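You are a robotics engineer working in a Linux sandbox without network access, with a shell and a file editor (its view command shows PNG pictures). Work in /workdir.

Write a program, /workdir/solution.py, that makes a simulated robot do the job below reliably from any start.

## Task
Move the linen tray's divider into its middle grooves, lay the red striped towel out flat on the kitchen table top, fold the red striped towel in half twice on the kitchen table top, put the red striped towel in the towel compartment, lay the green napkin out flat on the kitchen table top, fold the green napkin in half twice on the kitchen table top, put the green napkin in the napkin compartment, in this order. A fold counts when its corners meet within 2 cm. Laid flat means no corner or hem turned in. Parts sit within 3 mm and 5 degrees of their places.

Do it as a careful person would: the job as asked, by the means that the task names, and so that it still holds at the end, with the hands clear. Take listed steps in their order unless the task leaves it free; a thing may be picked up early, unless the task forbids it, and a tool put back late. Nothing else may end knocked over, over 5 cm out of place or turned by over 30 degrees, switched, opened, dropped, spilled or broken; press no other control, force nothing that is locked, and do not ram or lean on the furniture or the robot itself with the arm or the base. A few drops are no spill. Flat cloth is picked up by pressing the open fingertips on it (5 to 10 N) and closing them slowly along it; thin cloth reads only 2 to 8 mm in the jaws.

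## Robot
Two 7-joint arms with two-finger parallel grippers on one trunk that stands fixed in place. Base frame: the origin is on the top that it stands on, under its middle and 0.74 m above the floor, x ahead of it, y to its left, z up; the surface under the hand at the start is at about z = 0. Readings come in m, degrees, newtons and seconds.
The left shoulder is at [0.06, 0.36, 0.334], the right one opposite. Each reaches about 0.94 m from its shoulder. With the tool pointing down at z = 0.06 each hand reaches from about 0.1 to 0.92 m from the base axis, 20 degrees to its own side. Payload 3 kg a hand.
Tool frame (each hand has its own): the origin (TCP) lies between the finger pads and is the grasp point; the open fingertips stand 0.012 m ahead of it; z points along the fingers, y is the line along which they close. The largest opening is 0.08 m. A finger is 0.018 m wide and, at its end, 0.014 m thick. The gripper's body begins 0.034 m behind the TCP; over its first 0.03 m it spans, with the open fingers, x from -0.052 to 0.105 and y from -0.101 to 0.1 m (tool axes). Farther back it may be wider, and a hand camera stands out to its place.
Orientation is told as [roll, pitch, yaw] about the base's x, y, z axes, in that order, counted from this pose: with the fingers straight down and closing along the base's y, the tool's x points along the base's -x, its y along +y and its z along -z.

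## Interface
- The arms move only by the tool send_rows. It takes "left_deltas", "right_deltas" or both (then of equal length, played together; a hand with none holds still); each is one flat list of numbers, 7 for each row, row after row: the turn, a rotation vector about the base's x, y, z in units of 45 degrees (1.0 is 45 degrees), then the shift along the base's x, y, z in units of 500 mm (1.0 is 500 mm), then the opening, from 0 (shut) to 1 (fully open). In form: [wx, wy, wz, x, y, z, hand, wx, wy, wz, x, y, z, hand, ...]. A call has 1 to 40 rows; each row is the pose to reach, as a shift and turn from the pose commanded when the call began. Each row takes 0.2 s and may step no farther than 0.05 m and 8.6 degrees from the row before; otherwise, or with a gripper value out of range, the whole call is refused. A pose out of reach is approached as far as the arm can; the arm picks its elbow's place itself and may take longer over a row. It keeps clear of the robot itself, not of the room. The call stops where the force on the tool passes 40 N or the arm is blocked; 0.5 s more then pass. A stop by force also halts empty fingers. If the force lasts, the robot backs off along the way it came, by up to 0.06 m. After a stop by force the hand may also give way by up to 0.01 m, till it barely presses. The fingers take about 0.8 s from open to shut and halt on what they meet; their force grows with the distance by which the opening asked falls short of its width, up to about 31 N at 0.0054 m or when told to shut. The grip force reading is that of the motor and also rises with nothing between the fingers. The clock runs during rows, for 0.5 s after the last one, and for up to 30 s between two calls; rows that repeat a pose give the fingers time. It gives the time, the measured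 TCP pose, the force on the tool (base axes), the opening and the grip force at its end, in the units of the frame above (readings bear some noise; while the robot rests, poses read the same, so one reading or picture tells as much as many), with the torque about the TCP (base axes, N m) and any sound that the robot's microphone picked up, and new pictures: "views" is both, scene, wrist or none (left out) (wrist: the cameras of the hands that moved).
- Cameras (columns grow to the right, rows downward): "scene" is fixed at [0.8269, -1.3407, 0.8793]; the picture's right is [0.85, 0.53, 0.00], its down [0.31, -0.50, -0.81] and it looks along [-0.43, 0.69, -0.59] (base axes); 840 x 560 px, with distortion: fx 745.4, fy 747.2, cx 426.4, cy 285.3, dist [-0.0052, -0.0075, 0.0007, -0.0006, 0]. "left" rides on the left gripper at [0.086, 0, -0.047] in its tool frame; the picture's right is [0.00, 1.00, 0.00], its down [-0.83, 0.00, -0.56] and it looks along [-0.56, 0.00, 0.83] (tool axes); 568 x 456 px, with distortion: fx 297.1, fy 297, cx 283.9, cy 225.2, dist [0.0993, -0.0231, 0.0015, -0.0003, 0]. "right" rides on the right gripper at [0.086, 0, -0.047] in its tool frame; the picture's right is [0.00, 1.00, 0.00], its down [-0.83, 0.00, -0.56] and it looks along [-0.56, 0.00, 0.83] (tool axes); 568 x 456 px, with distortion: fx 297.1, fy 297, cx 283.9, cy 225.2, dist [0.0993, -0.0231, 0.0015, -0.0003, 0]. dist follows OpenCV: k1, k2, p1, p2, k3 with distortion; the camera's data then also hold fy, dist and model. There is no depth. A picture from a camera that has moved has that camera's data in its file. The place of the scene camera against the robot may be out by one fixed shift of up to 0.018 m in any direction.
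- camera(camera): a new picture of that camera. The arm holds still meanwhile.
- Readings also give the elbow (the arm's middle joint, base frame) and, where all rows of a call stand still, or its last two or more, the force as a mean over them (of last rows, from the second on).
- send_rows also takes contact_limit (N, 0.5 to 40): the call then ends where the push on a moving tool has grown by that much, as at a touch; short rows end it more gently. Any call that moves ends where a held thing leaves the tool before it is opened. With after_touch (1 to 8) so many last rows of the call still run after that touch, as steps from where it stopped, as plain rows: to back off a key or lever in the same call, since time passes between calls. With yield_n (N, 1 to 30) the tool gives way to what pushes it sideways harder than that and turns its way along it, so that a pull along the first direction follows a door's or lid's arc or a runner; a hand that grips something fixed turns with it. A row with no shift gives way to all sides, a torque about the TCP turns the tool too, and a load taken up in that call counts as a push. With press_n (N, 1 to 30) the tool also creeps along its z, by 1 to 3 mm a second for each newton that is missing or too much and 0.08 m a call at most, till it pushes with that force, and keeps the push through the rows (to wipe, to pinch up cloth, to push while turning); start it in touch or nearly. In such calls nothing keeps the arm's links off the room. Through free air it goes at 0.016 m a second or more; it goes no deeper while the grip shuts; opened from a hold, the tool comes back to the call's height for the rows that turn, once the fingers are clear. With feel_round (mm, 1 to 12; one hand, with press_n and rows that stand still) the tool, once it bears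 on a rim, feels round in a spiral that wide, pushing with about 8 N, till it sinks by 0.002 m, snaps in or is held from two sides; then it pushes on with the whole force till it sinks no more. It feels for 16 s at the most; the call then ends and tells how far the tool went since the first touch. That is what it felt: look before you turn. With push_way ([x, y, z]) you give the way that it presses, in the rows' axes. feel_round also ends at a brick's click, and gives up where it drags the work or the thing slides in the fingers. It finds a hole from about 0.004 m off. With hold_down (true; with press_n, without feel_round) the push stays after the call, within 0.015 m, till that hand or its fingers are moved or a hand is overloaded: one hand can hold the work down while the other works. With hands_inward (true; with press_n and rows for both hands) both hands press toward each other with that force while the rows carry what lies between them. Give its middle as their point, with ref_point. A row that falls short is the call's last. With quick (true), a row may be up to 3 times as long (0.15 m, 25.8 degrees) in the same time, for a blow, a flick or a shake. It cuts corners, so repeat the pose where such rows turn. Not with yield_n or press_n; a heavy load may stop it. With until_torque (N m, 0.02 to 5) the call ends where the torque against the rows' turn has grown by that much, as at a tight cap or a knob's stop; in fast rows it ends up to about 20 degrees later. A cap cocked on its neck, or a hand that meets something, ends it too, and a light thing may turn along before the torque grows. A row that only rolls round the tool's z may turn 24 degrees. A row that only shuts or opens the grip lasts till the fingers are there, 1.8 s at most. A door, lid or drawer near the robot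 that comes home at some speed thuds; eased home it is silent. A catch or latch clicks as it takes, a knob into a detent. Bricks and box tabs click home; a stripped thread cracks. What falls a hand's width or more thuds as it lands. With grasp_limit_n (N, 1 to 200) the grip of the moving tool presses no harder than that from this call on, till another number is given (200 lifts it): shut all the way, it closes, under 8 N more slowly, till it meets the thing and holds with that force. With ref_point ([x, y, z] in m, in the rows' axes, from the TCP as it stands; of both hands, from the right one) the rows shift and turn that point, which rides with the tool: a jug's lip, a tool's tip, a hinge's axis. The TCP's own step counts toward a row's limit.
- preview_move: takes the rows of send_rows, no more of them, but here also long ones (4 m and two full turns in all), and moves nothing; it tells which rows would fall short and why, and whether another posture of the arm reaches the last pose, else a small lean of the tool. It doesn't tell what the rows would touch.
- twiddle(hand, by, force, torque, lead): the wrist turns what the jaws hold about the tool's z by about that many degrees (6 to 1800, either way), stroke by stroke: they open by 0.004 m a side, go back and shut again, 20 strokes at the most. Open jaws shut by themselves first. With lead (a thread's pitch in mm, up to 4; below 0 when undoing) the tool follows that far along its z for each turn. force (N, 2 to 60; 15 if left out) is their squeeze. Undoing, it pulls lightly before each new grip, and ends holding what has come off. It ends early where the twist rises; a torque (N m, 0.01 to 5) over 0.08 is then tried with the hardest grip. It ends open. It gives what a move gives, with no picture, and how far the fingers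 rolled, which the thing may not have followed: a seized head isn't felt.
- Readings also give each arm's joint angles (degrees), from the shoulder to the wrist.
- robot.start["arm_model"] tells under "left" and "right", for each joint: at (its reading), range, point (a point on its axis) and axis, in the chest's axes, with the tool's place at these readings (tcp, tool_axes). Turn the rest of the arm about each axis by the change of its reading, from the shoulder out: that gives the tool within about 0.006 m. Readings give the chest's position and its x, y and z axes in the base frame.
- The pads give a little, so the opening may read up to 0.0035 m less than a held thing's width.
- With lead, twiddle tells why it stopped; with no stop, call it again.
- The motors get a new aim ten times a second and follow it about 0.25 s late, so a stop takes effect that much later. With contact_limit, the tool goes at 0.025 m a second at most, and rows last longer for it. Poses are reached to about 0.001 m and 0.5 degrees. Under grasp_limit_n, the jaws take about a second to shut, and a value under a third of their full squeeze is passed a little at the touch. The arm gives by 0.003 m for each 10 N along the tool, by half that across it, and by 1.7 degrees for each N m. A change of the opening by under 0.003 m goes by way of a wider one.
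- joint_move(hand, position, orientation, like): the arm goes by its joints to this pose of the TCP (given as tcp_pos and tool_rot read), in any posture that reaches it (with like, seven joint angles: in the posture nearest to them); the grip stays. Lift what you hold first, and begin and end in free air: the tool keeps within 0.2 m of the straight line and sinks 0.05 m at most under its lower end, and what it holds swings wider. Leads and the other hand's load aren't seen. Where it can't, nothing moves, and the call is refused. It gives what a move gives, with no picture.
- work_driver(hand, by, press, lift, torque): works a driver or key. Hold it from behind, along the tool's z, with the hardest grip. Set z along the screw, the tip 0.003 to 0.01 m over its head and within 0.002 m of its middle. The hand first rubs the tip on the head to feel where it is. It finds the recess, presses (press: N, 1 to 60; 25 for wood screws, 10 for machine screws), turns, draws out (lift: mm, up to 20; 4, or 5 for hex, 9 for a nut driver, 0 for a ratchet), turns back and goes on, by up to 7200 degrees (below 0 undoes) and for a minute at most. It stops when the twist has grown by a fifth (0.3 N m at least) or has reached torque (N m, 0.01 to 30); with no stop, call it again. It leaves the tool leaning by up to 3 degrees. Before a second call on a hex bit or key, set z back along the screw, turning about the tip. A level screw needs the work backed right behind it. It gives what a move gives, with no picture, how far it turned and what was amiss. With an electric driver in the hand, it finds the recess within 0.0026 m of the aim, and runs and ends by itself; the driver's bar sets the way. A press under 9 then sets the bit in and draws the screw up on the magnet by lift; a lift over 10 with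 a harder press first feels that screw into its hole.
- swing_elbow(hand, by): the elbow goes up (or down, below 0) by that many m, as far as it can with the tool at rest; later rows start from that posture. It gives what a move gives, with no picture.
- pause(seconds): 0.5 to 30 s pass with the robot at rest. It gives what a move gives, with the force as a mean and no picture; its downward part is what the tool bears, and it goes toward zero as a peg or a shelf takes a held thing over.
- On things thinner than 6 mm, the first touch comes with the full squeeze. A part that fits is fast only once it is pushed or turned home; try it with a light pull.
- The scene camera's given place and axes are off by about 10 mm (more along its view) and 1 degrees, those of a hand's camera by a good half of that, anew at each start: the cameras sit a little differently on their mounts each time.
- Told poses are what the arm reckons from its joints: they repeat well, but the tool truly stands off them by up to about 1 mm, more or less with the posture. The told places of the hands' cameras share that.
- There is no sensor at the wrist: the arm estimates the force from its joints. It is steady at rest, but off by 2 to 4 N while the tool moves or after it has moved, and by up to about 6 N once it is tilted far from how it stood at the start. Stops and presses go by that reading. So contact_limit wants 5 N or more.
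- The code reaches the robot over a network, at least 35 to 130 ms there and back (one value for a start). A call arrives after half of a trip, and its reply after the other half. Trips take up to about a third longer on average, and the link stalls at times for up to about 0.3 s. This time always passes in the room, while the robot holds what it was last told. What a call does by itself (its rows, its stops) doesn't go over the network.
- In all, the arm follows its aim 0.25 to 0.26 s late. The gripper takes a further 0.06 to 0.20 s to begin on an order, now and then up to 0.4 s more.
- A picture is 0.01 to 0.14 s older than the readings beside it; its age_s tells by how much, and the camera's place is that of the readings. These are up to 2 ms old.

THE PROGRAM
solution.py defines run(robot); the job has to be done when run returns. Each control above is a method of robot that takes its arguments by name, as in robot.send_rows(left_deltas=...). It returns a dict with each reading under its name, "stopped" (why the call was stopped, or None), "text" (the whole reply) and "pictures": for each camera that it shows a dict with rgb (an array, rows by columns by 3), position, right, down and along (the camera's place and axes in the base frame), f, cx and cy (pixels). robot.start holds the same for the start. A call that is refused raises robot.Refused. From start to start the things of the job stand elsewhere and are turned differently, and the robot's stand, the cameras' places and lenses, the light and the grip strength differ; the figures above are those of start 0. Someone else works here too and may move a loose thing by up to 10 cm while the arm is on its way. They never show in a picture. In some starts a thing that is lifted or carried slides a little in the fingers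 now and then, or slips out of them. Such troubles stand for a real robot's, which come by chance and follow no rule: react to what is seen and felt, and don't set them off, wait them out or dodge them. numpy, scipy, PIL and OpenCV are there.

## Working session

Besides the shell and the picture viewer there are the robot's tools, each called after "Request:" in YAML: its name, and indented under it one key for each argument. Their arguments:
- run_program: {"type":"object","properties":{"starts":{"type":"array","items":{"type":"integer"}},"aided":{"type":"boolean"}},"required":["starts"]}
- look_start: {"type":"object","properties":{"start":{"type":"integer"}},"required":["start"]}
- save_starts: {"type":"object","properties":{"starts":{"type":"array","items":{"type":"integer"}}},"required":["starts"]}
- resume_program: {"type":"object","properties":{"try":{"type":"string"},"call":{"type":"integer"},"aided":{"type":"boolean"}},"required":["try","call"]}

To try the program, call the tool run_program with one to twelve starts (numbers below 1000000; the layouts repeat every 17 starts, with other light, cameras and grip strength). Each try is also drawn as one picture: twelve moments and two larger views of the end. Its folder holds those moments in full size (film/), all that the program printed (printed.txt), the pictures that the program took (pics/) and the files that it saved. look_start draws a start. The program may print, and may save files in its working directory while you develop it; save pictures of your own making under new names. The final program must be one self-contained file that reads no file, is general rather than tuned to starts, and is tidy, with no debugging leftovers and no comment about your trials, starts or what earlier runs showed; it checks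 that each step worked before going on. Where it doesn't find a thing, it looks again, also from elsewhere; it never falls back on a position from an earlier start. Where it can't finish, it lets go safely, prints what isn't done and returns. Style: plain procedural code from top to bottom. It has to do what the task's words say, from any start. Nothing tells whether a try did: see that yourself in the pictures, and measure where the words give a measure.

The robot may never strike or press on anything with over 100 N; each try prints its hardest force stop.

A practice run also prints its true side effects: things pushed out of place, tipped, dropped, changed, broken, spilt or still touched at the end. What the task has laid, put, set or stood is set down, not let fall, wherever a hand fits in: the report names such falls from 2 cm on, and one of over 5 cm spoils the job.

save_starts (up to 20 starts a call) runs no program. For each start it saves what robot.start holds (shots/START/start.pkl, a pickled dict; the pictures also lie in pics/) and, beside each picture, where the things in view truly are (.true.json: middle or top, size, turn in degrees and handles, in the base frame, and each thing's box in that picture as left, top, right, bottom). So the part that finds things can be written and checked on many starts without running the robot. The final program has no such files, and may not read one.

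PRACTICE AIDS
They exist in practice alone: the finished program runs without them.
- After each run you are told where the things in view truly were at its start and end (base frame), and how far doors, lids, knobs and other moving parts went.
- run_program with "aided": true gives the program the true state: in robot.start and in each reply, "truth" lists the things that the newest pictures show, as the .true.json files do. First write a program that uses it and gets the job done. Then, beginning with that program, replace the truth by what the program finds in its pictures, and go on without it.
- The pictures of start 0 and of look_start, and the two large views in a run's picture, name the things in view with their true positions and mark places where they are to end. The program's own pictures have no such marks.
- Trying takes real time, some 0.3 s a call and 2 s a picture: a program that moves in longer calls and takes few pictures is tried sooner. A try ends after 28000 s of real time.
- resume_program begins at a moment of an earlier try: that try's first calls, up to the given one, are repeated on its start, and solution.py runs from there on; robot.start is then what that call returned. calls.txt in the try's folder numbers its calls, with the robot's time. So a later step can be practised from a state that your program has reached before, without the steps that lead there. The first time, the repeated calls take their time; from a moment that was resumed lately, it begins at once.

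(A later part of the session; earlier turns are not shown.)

View /workdir/tmp/m.jpg

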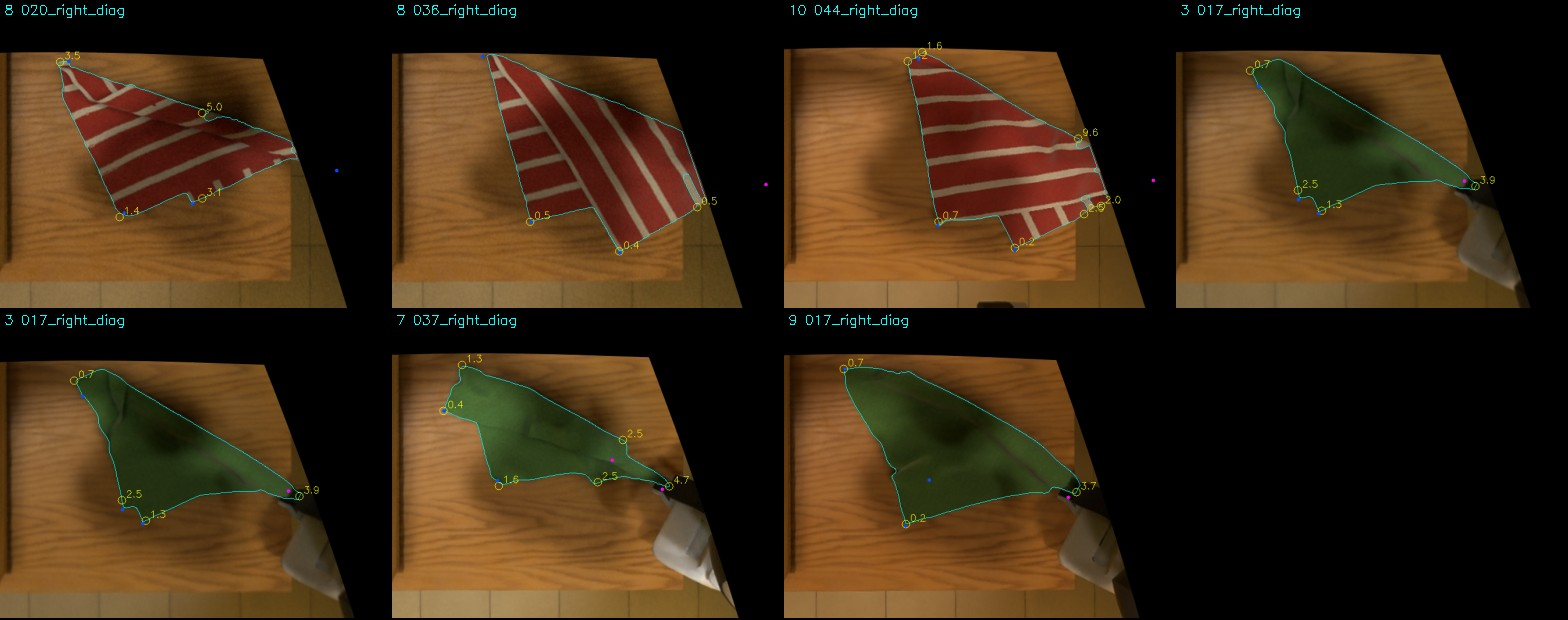

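```bash
cd /workdir; ls; wc -l src/*.py dev/*.py; cat build.sh; cat src/a_motion.py
```

```text
__pycache__
build.sh
dev
pics
runs
shots
solution.py
src
start0
tmp
   256 src/a_motion.py
   299 src/b_vision.py
   131 src/c_room.py
   232 src/d_hands.py
   304 src/e_spread.py
   118 src/f_fold.py
    37 src/z_dev.py
   125 dev/base.py
     8 dev/cal_test.py
    10 dev/chroma.py
    88 dev/dry.py
    21 dev/e1.py
    32 dev/e2.py
    47 dev/e3.py
   157 dev/e4.py
    59 dev/kin.py
     9 dev/l.py
   155 dev/lib.py
    12 dev/mont.py
    40 dev/o.py
    42 dev/off.py
   120 dev/see.py
    18 dev/t1.py
   123 dev/x1.py
    24 dev/xb.py
  2467 total
#!/bin/bash
cd /workdir; cat src/[a-z]_*.py > solution.py; python3 -c "import ast;ast.parse(open('solution.py').read())" && python3 -m pyflakes solution.py 2>/dev/null; wc -l solution.py
"""Set the linen tray's divider, then lay out, fold twice and put away the towel and the napkin.

Lengths are in metres and angles in degrees, in the robot's base frame.
"""
import cv2
import numpy as np
from scipy.optimize import least_squares
from scipy.spatial.transform import Rotation

HANDS = ('left', 'right')
OTHER = {'left': 'right', 'right': 'left'}
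SIDE = {'left': 1, 'right': -1}
SHOULDER = {'left': np.array([0.06, 0.36]), 'right': np.array([0.06, -0.36])}
SHOULDER_Z = 0.334
FINGERS_DOWN = np.diag([-1.0, 1.0, -1.0])
CAMERA_IN_TOOL = np.array([0.086, 0.0, -0.047])
CAMERA_SLANT = 34
BODY = np.array([(x, y, -0.034) for x in (-0.052, 0, 0.052) for y in np.linspace(-0.101, 0.101, 9)]
                + [(x, y, -0.034) for x in (0.08, 0.105) for y in (-0.035, 0, 0.035)])
WIDE = 0.08
UP = np.array([0.0, 0.0, 1.0])

S = {}  # the robot, its latest readings and what has been measured in the room


class Trouble(Exception):
    """A step did not work."""


# ---------------------------------------------------------------- geometry

def unit(v):
    return np.asarray(v, float) / max(np.linalg.norm(v), 1e-9)


def gap(a, b):
    return float(np.linalg.norm(np.asarray(a, float) - b))


def heading(v):
    return float(np.degrees(np.arctan2(v[1], v[0])))


def toward(degrees):
    return np.array([np.cos(np.radians(degrees)), np.sin(np.radians(degrees))])


def across(v):
    return np.array([-v[1], v[0]])


def wrap(angle, period=360):
    return (angle + period / 2) % period - period / 2


def at(xy, z):
    return np.array([xy[0], xy[1], z], float)


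def leaning(direction, degrees):
    """The lean that swings the fingers from straight down toward a direction."""
    return -across(toward(direction)) * np.radians(degrees)


def tool_axes(yaw, lean):
    turn = Rotation.from_rotvec([lean[0], lean[1], 0]) * Rotation.from_euler('z', yaw, degrees=True)
    return turn.as_matrix() @ FINGERS_DOWN


def bearing(hand, p):
    return heading(np.asarray(p[:2]) - SHOULDER[hand])


def radius(hand, p):
    return gap(p[:2], SHOULDER[hand])


def reaches(hand, p, lean):
    """Whether the wrist is neither too far from the shoulder nor too near."""
    fingers = tool_axes(0, lean)[:, 2]
    wrist = p - 0.21 * fingers
    s = fingers[:2] @ toward(bearing(hand, wrist))
    out, up = radius(hand, wrist) - 0.088 * np.sqrt(1 - s * s), wrist[2] - 0.088 * s - SHOULDER_Z
    return np.hypot(out, up) <= 0.685 and out >= np.interp(p[2], [0.02, 0.15, 0.3], [0.198, 0.255, 0.28])


def headroom(p, yaw, lean):
    """How far the gripper's body stays over the table, the tray's rim and the divider."""
    body = p + BODY @ tool_axes(yaw, lean).T
    along = (body[:, :2] - S['tray']['middle']) @ S['tray']['along']
    under = np.where(over_tray(body, 0.006), np.where(np.abs(along) < 0.055, DIVIDER_TOP, TRAY_RIM), 0)
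    return float(np.min(body[:, 2] - under))


def least_lean(hand, p, yaw):
    """The least lean with which the arm reaches a place and the gripper's body clears the tray."""
    leans = (leaning(bearing(hand, p), degrees) for degrees in sorted(range(-44, 86, 2), key=abs))
    lean = next((lean for lean in leans if reaches(hand, p, lean)), np.zeros(2))
    if p[2] > 0.08:
        return lean
    leans = (lean + leaning(-90 if p[1] > S['tray']['middle'][1] else 90, degrees) for degrees in range(0, 33, 2))
    return max(leans, key=lambda lean: min(headroom(p, yaw, lean), 0.005))


def easy_yaw(hand, p, yaw, period=360):
    """The equivalent yaw nearest to the middle of the wrist's range."""
    middle = bearing(hand, p) - 45 * SIDE[hand]
    return middle + wrap(yaw - middle, period)


# ---------------------------------------------------------------- motion

def call(control, **arguments):
    try:
        reply = getattr(S['robot'], control)(**arguments)
    except S['robot'].Refused as refusal:
        raise Trouble(f'{control} was refused: {refusal}')
    S['now'].update({k: v for k, v in reply.items() if k != 'pictures'})
    dev_call(reply)
    return reply


def tcp(hand):
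    return np.array(S['now'][hand + '_tcp_pos'], float)


def axes(hand):
    return Rotation.from_euler('xyz', S['now'][hand + '_tool_rot'], degrees=True).as_matrix() @ FINGERS_DOWN


def jaws(hand):
    return S['now'][hand + '_gripper_width']


def squeeze(hand):
    return S['now'][hand + '_grasp_force']


def holding(hand):
    return S['aim'][hand][2] == 0 and jaws(hand) > 0.0004


def read_aim(hand, near_yaw, opening):
    """Take the measured orientation as the commanded one."""
    lean = Rotation.align_vectors([axes(hand)[:, 2]], [-UP])[0]
    yaw = heading((lean.inv().as_matrix() @ axes(hand) @ FINGERS_DOWN)[:, 0])
    S['aim'][hand] = (near_yaw + wrap(yaw - near_yaw), lean.as_rotvec()[:2], opening)


def way(p=None, yaw=None, opening=None, lean=None):
    """A waypoint. What is left out stays as it is; with a new place, the lean is that needed to reach it."""
    return p, yaw, lean, opening


def viewpoint(camera, yaw, slant):
    """The waypoint that puts a hand's camera at a place, looking so far up from straight down."""
    lean = leaning(yaw, slant - CAMERA_SLANT)
    return way(np.array(camera, float) - tool_axes(yaw, lean) @ CAMERA_IN_TOOL, yaw, WIDE, lean)


def here(hand, opening=None):
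    yaw, lean, aimed = S['aim'][hand]
    return tcp(hand), yaw, lean, aimed if opening is None else opening


def between(a, b, share):
    return tuple(x + share * (y - x) for x, y in zip(a, b))


def turn_between(a, b):
    return np.degrees(Rotation.from_matrix(tool_axes(*a[1:3]) @ tool_axes(*b[1:3]).T).magnitude())


def plan(ways, step, ease):
    """Rows through the waypoints of one hand or both. With ease, they start and end gently over so many rows."""
    nodes = {}
    for hand, points in ways.items():
        nodes[hand] = [here(hand)]
        for p, yaw, lean, opening in points:
            if p is not None:
                p = np.array(p, float)
                lean = least_lean(hand, p, nodes[hand][-1][1] if yaw is None else yaw) if lean is None else np.array(lean, float)
            nodes[hand].append(tuple(old if new is None else new for old, new in zip(nodes[hand][-1], (p, yaw, lean, opening))))
    legs = []
    for k in range(len(points)):
        rows = 1e-3
        for path in nodes.values():
            parts = [between(path[k], path[k + 1], share) for share in np.linspace(0, 1, 7)]
            turn = 6 * max(turn_between(a, b) for a, b in zip(parts, parts[1:]))
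            rows = max(rows, gap(path[k][0], path[k + 1][0]) / step, turn / 8.0)
        legs.append(rows if ease else np.ceil(rows))
    ends = np.r_[0, np.cumsum(legs)]
    count = int(np.ceil(ends[-1] + ease))
    pace = np.minimum(np.minimum(np.arange(count), np.arange(count)[::-1]) + 0.5, max(ease, 0.5))
    places = np.interp(np.cumsum(pace) / pace.sum() * ends[-1], ends, np.arange(len(ends)))
    leg = np.minimum(places.astype(int), len(legs) - 1)
    return {hand: [between(path[k], path[k + 1], s - k) for k, s in zip(leg, places)] for hand, path in nodes.items()}


def deltas(hand, rows):
    flat = []
    for p, yaw, lean, opening in rows:
        turn = Rotation.from_matrix(tool_axes(yaw, lean) @ axes(hand).T).as_rotvec(degrees=True)
        flat += [*(turn / 45), *((p - tcp(hand)) / 0.5), np.clip(opening / WIDE, 0, 1)]
    return [float(x) for x in flat]


def play(rows, **options):
    """Send rows; returns why they ended early, or None."""
    for first in range(0, len(next(iter(rows.values()))), 40):
        part = {hand: rows[hand][first:first + 40] for hand in rows}
        reply = call('send_rows', **{hand + '_deltas': deltas(hand, part[hand]) for hand in part}, **options)
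        why = reply['stopped'] or ('out of reach' if 'out of reach' in reply['text'] else None)
        for hand in part:
            S['aim'][hand] = part[hand][-1][1:]
            if why:
                row = min(part[hand], key=lambda r: gap(r[0], tcp(hand)) + 0.1 * np.linalg.norm(tool_axes(*r[1:3]) - axes(hand)))
                read_aim(hand, row[1], row[3])
        if why:
            log('   !!', why[:110], [l for l in reply['text'].split('\n') if 'out of reach' in l], *[st(h) for h in rows])
            return why
    return None


def raise_elbow(hand, beyond=0):
    if abs(S['now'][hand + '_joint angles'][2]) >= beyond:
        try:
            call('swing_elbow', hand=hand, by=0.3)
        except Trouble:
            pass
        log('elbow', st(hand))


def move(step=0.045, ease=0, **ways):
    """Take one hand or both through their waypoints, given as left=[...] and right=[...]."""
    rows = plan(ways, step, ease)
    why = play(rows)
    if why == 'out of reach':
        for hand in rows:
            raise_elbow(hand, 10)
        done = min(range(len(rows[hand])), key=lambda k: sum(gap(rows[h][k][0], tcp(h)) + 0.002 * turn_between(rows[h][k], here(h)) for h in rows))
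        why = play(plan({h: rows[h][done:][::-3][::-1] for h in rows}, step, 0))
    if why and ('left the tool' in why or any(gap(rows[h][-1][0], tcp(h)) > 0.012 for h in rows)):
        raise Trouble(why)


def go(hand, *points, **options):
    move(**{hand: points}, **options)


def grip(hands, opening):
    return play({hand: [here(hand, opening)] for hand in hands})


def rest(seconds):
    call('pause', seconds=seconds)
```

```bash
cd /workdir; cat src/b_vision.py src/c_room.py
```

```text
# ---------------------------------------------------------------- cameras

MM = 0.001


def remount(pic, fix):
    """The picture with its camera's place corrected by a turn and a shift in the camera's own axes."""
    return {**pic, 'axes': Rotation.from_rotvec(fix[:3]).as_matrix() @ pic['axes'],
            'position': pic['position'] + fix[3:] @ pic['axes']}


def picture(hand, tag=''):
    raw = call('camera', camera=hand)['pictures'][hand]
    pic = {'rgb': np.ascontiguousarray(raw['rgb']), 'hand': hand, 'opening': jaws(hand), 'tool': (tcp(hand), axes(hand)),
           'position': np.array(raw['position'], float),
           'axes': np.array([raw['right'], raw['down'], raw['along']], float),
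           'lens': np.array([[raw['f'], 0, raw['cx']], [0, raw.get('fy', raw['f']), raw['cy']], [0, 0, 1]], float),
           'dist': np.array(raw.get('dist', np.zeros(5)), float)}
    pic = remount(pic, S['mount'][hand])
    dev_save(pic, tag)
    return pic


def pixels(pic, points):
    q = (np.asarray(points, float) - pic['position']) @ pic['axes'].T
    depth = np.maximum(q[..., 2], 1e-3)
    x, y = q[..., 0] / depth, q[..., 1] / depth
    k1, k2, p1, p2, k3 = pic['dist']
    r2 = x * x + y * y
    swell = 1 + r2 * (k1 + r2 * (k2 + r2 * k3))
    u = pic['lens'][0, 0] * (x * swell + 2 * p1 * x * y + p2 * (r2 + 2 * x * x)) + pic['lens'][0, 2]
    v = pic['lens'][1, 1] * (y * swell + p1 * (r2 + 2 * y * y) + 2 * p2 * x * y) + pic['lens'][1, 2]
    return np.where((r2 < 2.2)[..., None], np.stack([u, v], -1), -99.0)


def on_table(pic, uv):
    flat = cv2.undistortPoints(np.asarray(uv, float).reshape(-1, 1, 2), pic['lens'], pic['dist']).reshape(-1, 2)
    rays = np.c_[flat, np.ones(len(flat))] @ pic['axes']
    return (pic['position'] - rays * (pic['position'][2] / rays[:, 2:]))[:, :2]


def clear_of_fingers(pic):
    """The pixels that the hand's own fingers do not cover."""
    clear = np.ones(pic['rgb'].shape[:2], np.uint8)
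    clear[:2] = clear[-2:] = clear[:, :2] = clear[:, -2:] = 0
    origin, turn = pic['tool']
    for side in (-1, 1):
        finger = np.array([(x, side * (pic['opening'] / 2 + y), z) for x in (-0.01, 0.01)
                           for y, z in ((-0.002, 0.0125), (0.014, 0.0125), (-0.001, -0.016), (0.012, -0.033), (0.023, -0.02), (0.027, -0.027))])
        uv = pixels(pic, origin + finger @ turn.T)
        cv2.fillConvexPoly(clear, cv2.convexHull(uv[uv[:, 1] > 0].astype(np.int32)), 0)
    return clear


def redraw(pic, points):
    """The colours that the picture shows at a grid of points, and which of them it shows."""
    uv = pixels(pic, points).astype(np.float32)
    rgb = cv2.remap(pic['rgb'], uv, None, cv2.INTER_LINEAR).astype(np.float32)
    return rgb, cv2.remap(clear_of_fingers(pic), uv, None, cv2.INTER_NEAREST) > 0


def grid(box, z):
    """Points a millimetre apart in a level box (x from, x to, y from, y to): rows along x, columns along y."""
    x, y = np.meshgrid(np.arange(box[0], box[1], MM), np.arange(box[2], box[3], MM), indexing='ij')
    return np.stack([x, y, np.full_like(x, z)], -1)


def blur(image, sigma):
    return cv2.GaussianBlur(image.astype(np.float32), (0, 0), sigma)


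def morph(mask, operation, size):
    disc = cv2.getStructuringElement(cv2.MORPH_ELLIPSE, (2 * size + 1, 2 * size + 1))
    return cv2.morphologyEx(mask.astype(np.uint8), operation, disc) > 0


def colours(rgb, sigma=0.9):
    """Hue in degrees, saturation and brightness."""
    rgb = blur(rgb, sigma)
    r, g, b = rgb[..., 0], rgb[..., 1], rgb[..., 2]
    bright = np.maximum(np.maximum(r, g), b)
    hue = np.degrees(np.arctan2(np.sqrt(3) * (g - b), 2 * r - g - b))
    return hue, (bright - np.minimum(np.minimum(r, g), b)) / (bright + 1), bright


def wooden(pic, rgb):
    hue, saturation, bright = colours(rgb, 1.5)
    wood_hue, wood_saturation = S['wood'][pic['hand']]
    return (np.abs(hue - wood_hue + 1) < 5.5) & (saturation > wood_saturation - 0.17) & (bright > 25)


def learn_wood(pic, box):
    rgb, seen = redraw(pic, grid(box, 0))
    hue, saturation, _ = colours(rgb, 1.5)
    S['wood'][pic['hand']] = float(np.median(hue[seen])), float(np.median(saturation[seen]))


def grain(pic, box):
    rgb, seen = redraw(pic, grid(box, 0))
    light = np.log(rgb[..., 0] + rgb[..., 1] + 8)
    bare = morph(morph(wooden(pic, rgb), cv2.MORPH_CLOSE, 2) & seen, cv2.MORPH_ERODE, 5)
    return np.clip(blur(light, 1) - blur(light, 4), -0.06, 0.06), bare


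def grain_matches(one, two, box, reach):
    """Where patches of the table's grain lie in two views, and how firmly each is fixed in each direction."""
    (first, bare_first), (second, bare_second) = one, two
    half, rim = 24, 24 + reach
    matches = []
    for i in range(rim, first.shape[0] - rim, 20):
        for j in range(rim, first.shape[1] - rim, 20):
            patch = np.s_[i - half:i + half + 1, j - half:j + half + 1]
            if not (bare_first[patch].all() and bare_second[patch].all()):
                continue
            fit = cv2.matchTemplate(second[i - rim:i + rim + 1, j - rim:j + rim + 1], first[patch], cv2.TM_CCOEFF_NORMED)
            a, b = np.unravel_index(np.argmax(fit), fit.shape)
            if fit[a, b] < 0.6 or not (0 < a < 2 * reach and 0 < b < 2 * reach):
                continue
            n = fit[a - 1:a + 2, b - 1:b + 2]
            skew = (n[0, 0] + n[2, 2] - n[0, 2] - n[2, 0]) / 4
            peak = -np.array([[n[0, 1] + n[2, 1] - 2 * n[1, 1], skew], [skew, n[1, 0] + n[1, 2] - 2 * n[1, 1]]])
            firmness, directions = np.linalg.eigh(peak)
            if firmness[0] > 1e-3:
                shift = np.clip(np.linalg.solve(peak, [(n[2, 1] - n[0, 1]) / 2, (n[1, 2] - n[1, 0]) / 2]), -1, 1)
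                p = np.array([box[0] + i * MM, box[2] + j * MM])
                matches.append((at(p, 0), at(p + (shift + [a - reach, b - reach]) * MM, 0),
                                (directions * np.sqrt(firmness / firmness[1])).T))
    return matches


def mount_error(pics, box):
    """The correction of a hand camera's place that makes its views of the table's grain agree."""
    fix = np.zeros(6)
    for reach in (20, 5):
        fixed = [remount(pic, fix) for pic in pics]
        grains = [grain(pic, box) for pic in fixed]
        pairs = []
        for a in range(len(pics)):
            for b in range(a):
                matches = grain_matches(grains[a], grains[b], box, reach)
                if matches:
                    p, q, weight = map(np.array, zip(*matches))
                    pairs.append((pics[a], pixels(fixed[a], p), pics[b], pixels(fixed[b], q), weight))
        for scale in (4.0, 1.0, 0.4):
            fix = least_squares(disagreement, fix, args=(pairs,), loss='cauchy', f_scale=scale, x_scale=0.005).x
    log('mount', np.degrees(fix[:3]), fix[3:], [len(p[1]) for p in pairs], np.median(np.abs(disagreement(fix, pairs))))
    return fix


def disagreement(fix, pairs):
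    gaps = [np.einsum('nij,nj->ni', weight, on_table(remount(one, fix), u) - on_table(remount(two, fix), v)).ravel()
            for one, u, two, v, weight in pairs]
    return np.concatenate(gaps + [0.04 * fix]) / MM


# ---------------------------------------------------------------- seeing cloth

def dyed(pic, cloth, hue, saturation, bright):
    """Where the cloth's own colour shows."""
    wood_hue = S['wood'][pic['hand']][0]
    vivid = saturation * bright > 5
    if cloth == 'towel':
        return vivid & (hue < wood_hue - 12) & (hue > -35) & (saturation > 0.2)
    return vivid & (hue > wood_hue + 24) & (hue < 165) & (saturation > 0.12)


def over_table(p, margin=0.0):
    table = S['table']
    return (p[..., 0] < table['front'] - margin) & (p[..., 1] < table['left'] - margin) & (p[..., 1] > table['right'] + margin)


def see_cloth(pic, cloth, box, z=0.002):
    """The outline of the cloth as it lies in the box, or None."""
    points = grid(box, z)
    rgb, seen = redraw(pic, points)
    hue, saturation, bright = colours(rgb)
    colour = morph(seen & over_table(points, -0.08) & dyed(pic, cloth, hue, saturation, bright), cv2.MORPH_OPEN, 1)
    mask = colour
    if cloth == 'towel':
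        stripes = seen & over_table(points, 0.003) & ~over_tray(points, 0.004) & morph(colour, cv2.MORPH_DILATE, 15)
        stripes &= (saturation < S['wood'][pic['hand']][1] - 0.2) & (bright > 45)
        mask = colour | morph(stripes, cv2.MORPH_OPEN, 1)
    mask = morph(mask, cv2.MORPH_CLOSE, 4)
    contours = cv2.findContours(mask.astype(np.uint8), cv2.RETR_EXTERNAL, cv2.CHAIN_APPROX_NONE)[0]
    contour = max(contours, key=cv2.contourArea, default=None)
    if contour is None or cv2.contourArea(contour) < 400:
        return None
    mask = cv2.drawContours(np.zeros(mask.shape, np.uint8), [contour], -1, 1, -1) > 0
    cells = contour[:, 0, ::-1]
    unseen = morph(np.pad(~seen, 1, constant_values=True), cv2.MORPH_DILATE, 5)[1:-1, 1:-1]
    shape = {'box': box, 'mask': mask, 'colour': colour, 'area': mask.sum() * MM * MM, 'middle': points[mask].mean(0)[:2],
             'cut': unseen[cells[:, 0], cells[:, 1]].any(), 'unseen': unseen, 'outline': evenly(cells * MM + [box[0], box[2]])}
    shape['corners'] = corners_of(shape)
    return shape


def evenly(loop):
    """A closed line, counterclockwise, with its points a millimetre apart."""
    if np.sum(loop[:, 0] * np.roll(loop[:, 1], -1) - loop[:, 1] * np.roll(loop[:, 0], -1)) < 0:
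        loop = loop[::-1]
    loop = (np.roll(loop, 1, 0) + loop + np.roll(loop, -1, 0)) / 3
    loop = np.r_[loop, loop[:1]]
    run = np.r_[0, np.cumsum(np.linalg.norm(np.diff(loop, axis=0), axis=1))]
    marks = np.arange(0, run[-1], MM)
    return np.c_[np.interp(marks, run, loop[:, 0]), np.interp(marks, run, loop[:, 1])]


def lookup(shape, layer, p):
    cell = np.round((np.asarray(p) - [shape['box'][0], shape['box'][2]]) / MM).astype(int)
    return layer[np.clip(cell[..., 0], 0, layer.shape[0] - 1), np.clip(cell[..., 1], 0, layer.shape[1] - 1)]


def line_through(points):
    """A point of the best line, its direction from the first point to the last, and the points' scatter about it."""
    middle = points.mean(0)
    direction = np.linalg.svd(points - middle, full_matrices=False)[2][0]
    direction *= np.sign(direction @ (points[-1] - points[0])) or 1
    return middle, direction, float(np.std((points - middle) @ across(direction)))


def crossing(p, d, q, e):
    sine = across(e) @ d
    return p + d * (across(e) @ (q - p)) / sine if abs(sine) > 0.05 else (p + q) / 2


def corners_of(shape):
    """The outline's jutting corners: place, the directions of both edges, angle, and how far from clean each is."""
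    line = shape['outline']
    count = len(line)
    back, ahead = np.roll(line, 22, 0) - line, np.roll(line, -22, 0) - line
    angle = np.degrees(np.arctan2(back[:, 1], back[:, 0]) - np.arctan2(ahead[:, 1], ahead[:, 0])) % 360
    corners = []
    for k in np.flatnonzero(angle < 135):
        if np.argmin(angle[np.arange(k - 15, k + 16) % count]) != 15 or lookup(shape, shape['unseen'], line[k]):
            continue
        p, d, rough_back = line_through(line[(k - np.arange(7, 40)) % count])
        q, e, rough_ahead = line_through(line[(k + np.arange(7, 40)) % count])
        point = crossing(p, d, q, e)
        blunt = np.linalg.norm(line - point, axis=1).min()
        opening = (heading(d) - heading(e)) % 360
        corners.append({'at': point if blunt < 0.008 else line[k], 'index': k, 'back': d, 'ahead': e, 'angle': opening,
                        'flaw': abs(opening - 90) / 25 + blunt / 0.012 + (rough_back + rough_ahead) / 0.004})
    return corners


def rectangle_of(shape):
    """The four corners of the outline's rectangle (near right, far right, far left, near left) and how well it fits."""
    line = shape['outline']
    quad = cv2.boxPoints(cv2.minAreaRect((line / MM).astype(np.float32))).astype(float) * MM
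    quad = quad[np.argsort([wrap(heading(p - quad.mean(0))) for p in quad])]
    sides = []
    for a, b in zip(quad, np.roll(quad, -1, 0)):
        along, inward = (line - a) @ unit(b - a), (line - a) @ across(unit(b - a))
        near = line[(inward < 0.03) & (along > 0.15 * gap(a, b)) & (along < 0.85 * gap(a, b))]
        sides.append(line_through(near)[:2] if len(near) > 10 else (a, unit(b - a)))
    quad = np.array([crossing(*sides[k - 1], *sides[k]) for k in range(4)])
    missing = [np.linalg.norm(line - p, axis=1).min() for p in quad]
    inside = [cv2.pointPolygonTest((quad / MM).astype(np.float32), tuple(p / MM), True) * MM for p in line[::4]]
    return {'quad': quad, 'missing': np.array(missing), 'stray': float(np.abs(inside).max()),
            'depth': (gap(quad[0], quad[1]) + gap(quad[2], quad[3])) / 2,
            'length': (gap(quad[1], quad[2]) + gap(quad[3], quad[0])) / 2}


def stripe_directions(shape):
    """The direction in which the towel's stripes run at each place of its outline's box."""
    inner = morph(shape['mask'], cv2.MORPH_ERODE, 6)
    dx, dy = np.gradient(blur(shape['colour'], 2.0))
    return np.degrees(np.arctan2(blur(2 * dx * dy * inner, 12), blur((dx * dx - dy * dy) * inner, 12))) / 2 + 90


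def hanging_tips(pic, cloth, top):
    """The low points of a cloth that hangs from top, lowest first: each as its tip and the middle just above it."""
    sideways = at(across(unit(top[:2] - pic['position'][:2])), 0)
    z, offset = np.meshgrid(np.arange(top[2] - 0.08, 0, -MM), np.arange(-0.17, 0.17, MM), indexing='ij')
    points = at(top, 0) + offset[..., None] * sideways + z[..., None] * UP
    rgb, seen = redraw(pic, points)
    mask = morph(seen & dyed(pic, cloth, *colours(rgb, 1.2)), cv2.MORPH_OPEN, 1)
    count, labels = cv2.connectedComponents(morph(mask, cv2.MORPH_DILATE, 10 if cloth == 'towel' else 4).astype(np.uint8))
    sizes = np.bincount(labels[mask], minlength=count)
    if sizes.max() < 1200:
        return []
    mask &= labels == np.argmax(sizes)
    low = np.where(mask.any(0), mask.shape[0] - 1 - np.argmax(mask[::-1], 0), -1)
    tips = []
    for j in np.argsort(-low, kind='stable'):
        if low[j] > low.max() - 70 and low[j] == low[max(j - 14, 0):j + 15].max() and all(abs(j - k) > 14 for k, _, _ in tips):
            tip = points[low[j], j]
            near = mask & (np.linalg.norm(points - tip, axis=2) < 0.032)
            tips.append((j, tip, points[near].mean(0)))
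    return [tip[1:] for tip in tips]


def meeting(eye, p, other_eye, q):
    """Where the sight lines to two points pass nearest to each other, and how near."""
    d, e = unit(p - eye), unit(q - other_eye)
    s, t = np.linalg.lstsq(np.c_[d, -e], other_eye - eye, rcond=None)[0]
    return (eye + s * d + other_eye + t * e) / 2, gap(eye + s * d, other_eye + t * e)


# ---------------------------------------------------------------- seeing the table and the tray

TRAY_LENGTH, TRAY_WIDTH, TRAY_RIM, TRAY_FLOOR = 0.424, 0.276, 0.055, 0.006
DIVIDER_TOP = 0.084


def table_edge(pic, box, axis):
    """Where an edge of the table crosses a box: its x (axis 0) or its y (axis 1)."""
    rgb, seen = redraw(pic, grid(box, 0))
    hue, saturation, _ = colours(rgb)
    pale = np.ma.median(np.ma.array(hue / 10 - saturation / 0.2, mask=~seen), axis=1 - axis)
    wood = np.ma.array(wooden(pic, rgb), mask=~seen).mean(axis=1 - axis)
    inner, outer = (np.s_[:-6], np.s_[6:]) if box[2 * axis] > 0 else (np.s_[6:], np.s_[:-6])
    step = (np.ma.minimum(pale[outer] - pale[inner], 3) * wood[inner] * (1 - wood[outer])).filled(0)
    if step.max() < 0.1:
        raise Trouble('an edge of the table was not found')
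    return box[2 * axis] + (np.argmax(step) + 3) * MM


def in_tray(tray, along, sideways, z):
    """Points given in the tray's own axes."""
    along, sideways, z = np.broadcast_arrays(along, sideways, z)
    xy = tray['middle'] + along[..., None] * tray['along'] + sideways[..., None] * across(tray['along'])
    return np.concatenate([xy, z[..., None]], -1)


def over_tray(p, margin=0.0):
    d = np.asarray(p)[..., :2] - S['tray']['middle']
    along = S['tray']['along']
    return (np.abs(d @ along) < TRAY_LENGTH / 2 + margin) & (np.abs(d @ across(along)) < TRAY_WIDTH / 2 + margin)


def lightness(pic, points):
    rgb, seen = redraw(pic, points)
    return np.log(rgb[..., 1] + 6), seen


def rim_fit(pic, middle, angle, reach, cell):
    """The best place near middle for the tray's light rim at one angle, and how well it fits."""
    tray = {'middle': middle, 'along': toward(angle)}
    m, n, r = [int(round(size / cell)) for size in (TRAY_LENGTH / 2, TRAY_WIDTH / 2, reach)]
    i, j = np.ogrid[-m - r - 4:m + r + 5, -n - r - 4:n + r + 5]
    light, seen = lightness(pic, in_tray(tray, i * cell, j * cell, TRAY_RIM))
    di, dj = [np.clip(d * MM / cell, -0.03, 0.03) * morph(seen, cv2.MORPH_ERODE, 3) for d in np.gradient(blur(light, 1))]
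    di, dj = cv2.blur(di.astype(np.float32), (2 * n + 1, 1)), cv2.blur(dj.astype(np.float32), (1, 2 * m + 1))
    i, j = np.ogrid[m + 4:m + 2 * r + 5, n + 4:n + 2 * r + 5]
    fit = blur(di[i - m, j] - di[i + m, j] + dj[i, j - n] - dj[i, j + n], 0.7) / 0.12
    a, b = np.unravel_index(np.argmax(fit), fit.shape)
    return float(fit[a, b]), angle, in_tray(tray, (a - r) * cell, (b - r) * cell, 0.0)[:2]


def see_tray(pic):
    """The tray's middle and its long direction, or None."""
    fit, angle, middle = max((rim_fit(pic, pic['position'][:2], a, 0.16, 2 * MM) for a in range(-44, 45, 2)), key=lambda f: f[0])
    fit, angle, middle = max((rim_fit(pic, middle, angle + a, 0.006, MM) for a in np.arange(-2, 2.1, 0.25)), key=lambda f: f[0])
    log('tray', fit, angle, middle)
    return {'middle': middle, 'along': toward(angle)} if fit > 0.45 else None


def trough(values, offsets, width):
    """The offset of the trough that runs through a grid of values (a row for each offset), and its depth."""
    profile = np.median(values, axis=1)
    cells = int(width / (offsets[1] - offsets[0]))
    smooth = np.convolve(profile, np.ones(cells) / cells, 'same')
    contrast = np.minimum(np.roll(smooth, cells), np.roll(smooth, -cells)) - smooth
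    k = 2 * cells + np.argmax(contrast[2 * cells:-2 * cells])
    near = np.s_[k - cells:k + cells + 1]
    weight = np.clip((smooth[k] + contrast[k] - profile[near]) / max(contrast[k], 1e-3) - 0.3, 1e-6, 0.4)
    return float(weight @ offsets[near] / weight.sum()), float(contrast[k])


def see_grooves(pic, tray):
    """The tray's place, refined on its pair of middle grooves; None if they do not show."""
    offsets = np.arange(-0.03, 0.03, 0.00025)
    ends = []
    for side in (-1, 1):
        wall = side * (TRAY_WIDTH / 2 - 0.009)
        light, _ = lightness(pic, in_tray(tray, offsets[:, None], wall, np.linspace(0.025, 0.05, 12)))
        offset, contrast = trough(light, offsets, 0.007)
        log('groove', offset, contrast)
        if contrast < 0.12:
            return None
        ends.append(in_tray(tray, offset, wall, 0.0)[:2])
    return {'middle': (ends[0] + ends[1]) / 2, 'along': -across(unit(ends[1] - ends[0]))}


def see_divider(pic, tray):
    """Roughly how far along the tray the divider stands: where it is much redder than the tray."""
    offsets = np.arange(-TRAY_LENGTH / 2, TRAY_LENGTH / 2, MM)
    rgb, _ = redraw(pic, in_tray(tray, offsets[:, None], np.linspace(-0.1, 0.1, 40), DIVIDER_TOP - 0.004))
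    hue = np.median(colours(rgb)[0], axis=1)
    brown = np.flatnonzero(hue < 0.6 * hue.min() + 0.4 * np.median(hue))
    log('divider', offsets[brown[[0, -1]]], np.median(hue) - hue.min())
    if np.median(hue) - hue.min() < 5:
        return None
    eye = (pic['position'][:2] - tray['middle']) @ tray['along']
    ends = offsets[brown[[0, -1]]] + [0.003, -0.003]
    return float(ends[np.argmax(np.abs(ends - eye))])


def see_divider_edge(pic, tray, rough):
    """From straight above: how far along the tray the divider's top edge is, or None."""
    offsets = np.arange(rough - 0.025, rough + 0.025, 0.00025)
    rgb, _ = redraw(pic, in_tray(tray, offsets[:, None], np.linspace(-0.04, 0.04, 40), DIVIDER_TOP))
    offset, contrast = trough(colours(rgb)[0], offsets, 0.006)
    log('divider edge', offset, contrast)
    return offset if contrast > 3 else None


def word_match(ink, word):
    """How much a patch of ink, with its line running along the rows, looks like a word."""
    page = cv2.putText(np.zeros((90, 400), np.uint8), word, (10, 70), cv2.FONT_HERSHEY_SIMPLEX, 2, 255, 7)
    x, y, w, h = cv2.boundingRect(page)
    page = blur(cv2.resize(page[y:y + h, x:x + w], ink.shape[::-1], interpolation=cv2.INTER_AREA), 1.5)
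    return max(np.corrcoef(blur(ink, 1.5).ravel(), view.ravel())[0, 1] for view in (page, page[::-1, ::-1]))


def read_labels(pic, tray):
    """For each cloth, the half of the tray that bears its label: 1 for the far one, -1 for the near one."""
    votes = 0
    for half in (-1, 1):
        along, sideways = np.meshgrid(half * 0.055 + np.arange(-0.04, 0.04, MM), np.arange(-0.11, 0.11, MM), indexing='ij')
        light = blur(lightness(pic, in_tray(tray, along, sideways, TRAY_FLOOR))[0], 0.7)
        ink = cv2.morphologyEx(light, cv2.MORPH_BLACKHAT, np.ones((9, 9), np.uint8))
        x, y, w, h = cv2.boundingRect(morph(ink > 0.4 * np.percentile(ink, 98), cv2.MORPH_OPEN, 1).astype(np.uint8))
        ink = np.minimum(ink[y:y + h, x:x + w], 0.6 * np.percentile(ink, 98))
        votes += half * (word_match(ink, 'TOWELS') - word_match(ink, 'NAPKINS'))
        log('label', half, w, h, word_match(ink, 'TOWELS'), word_match(ink, 'NAPKINS'))
    return {'towel': 1 if votes > 0 else -1, 'napkin': -1 if votes > 0 else 1}
```

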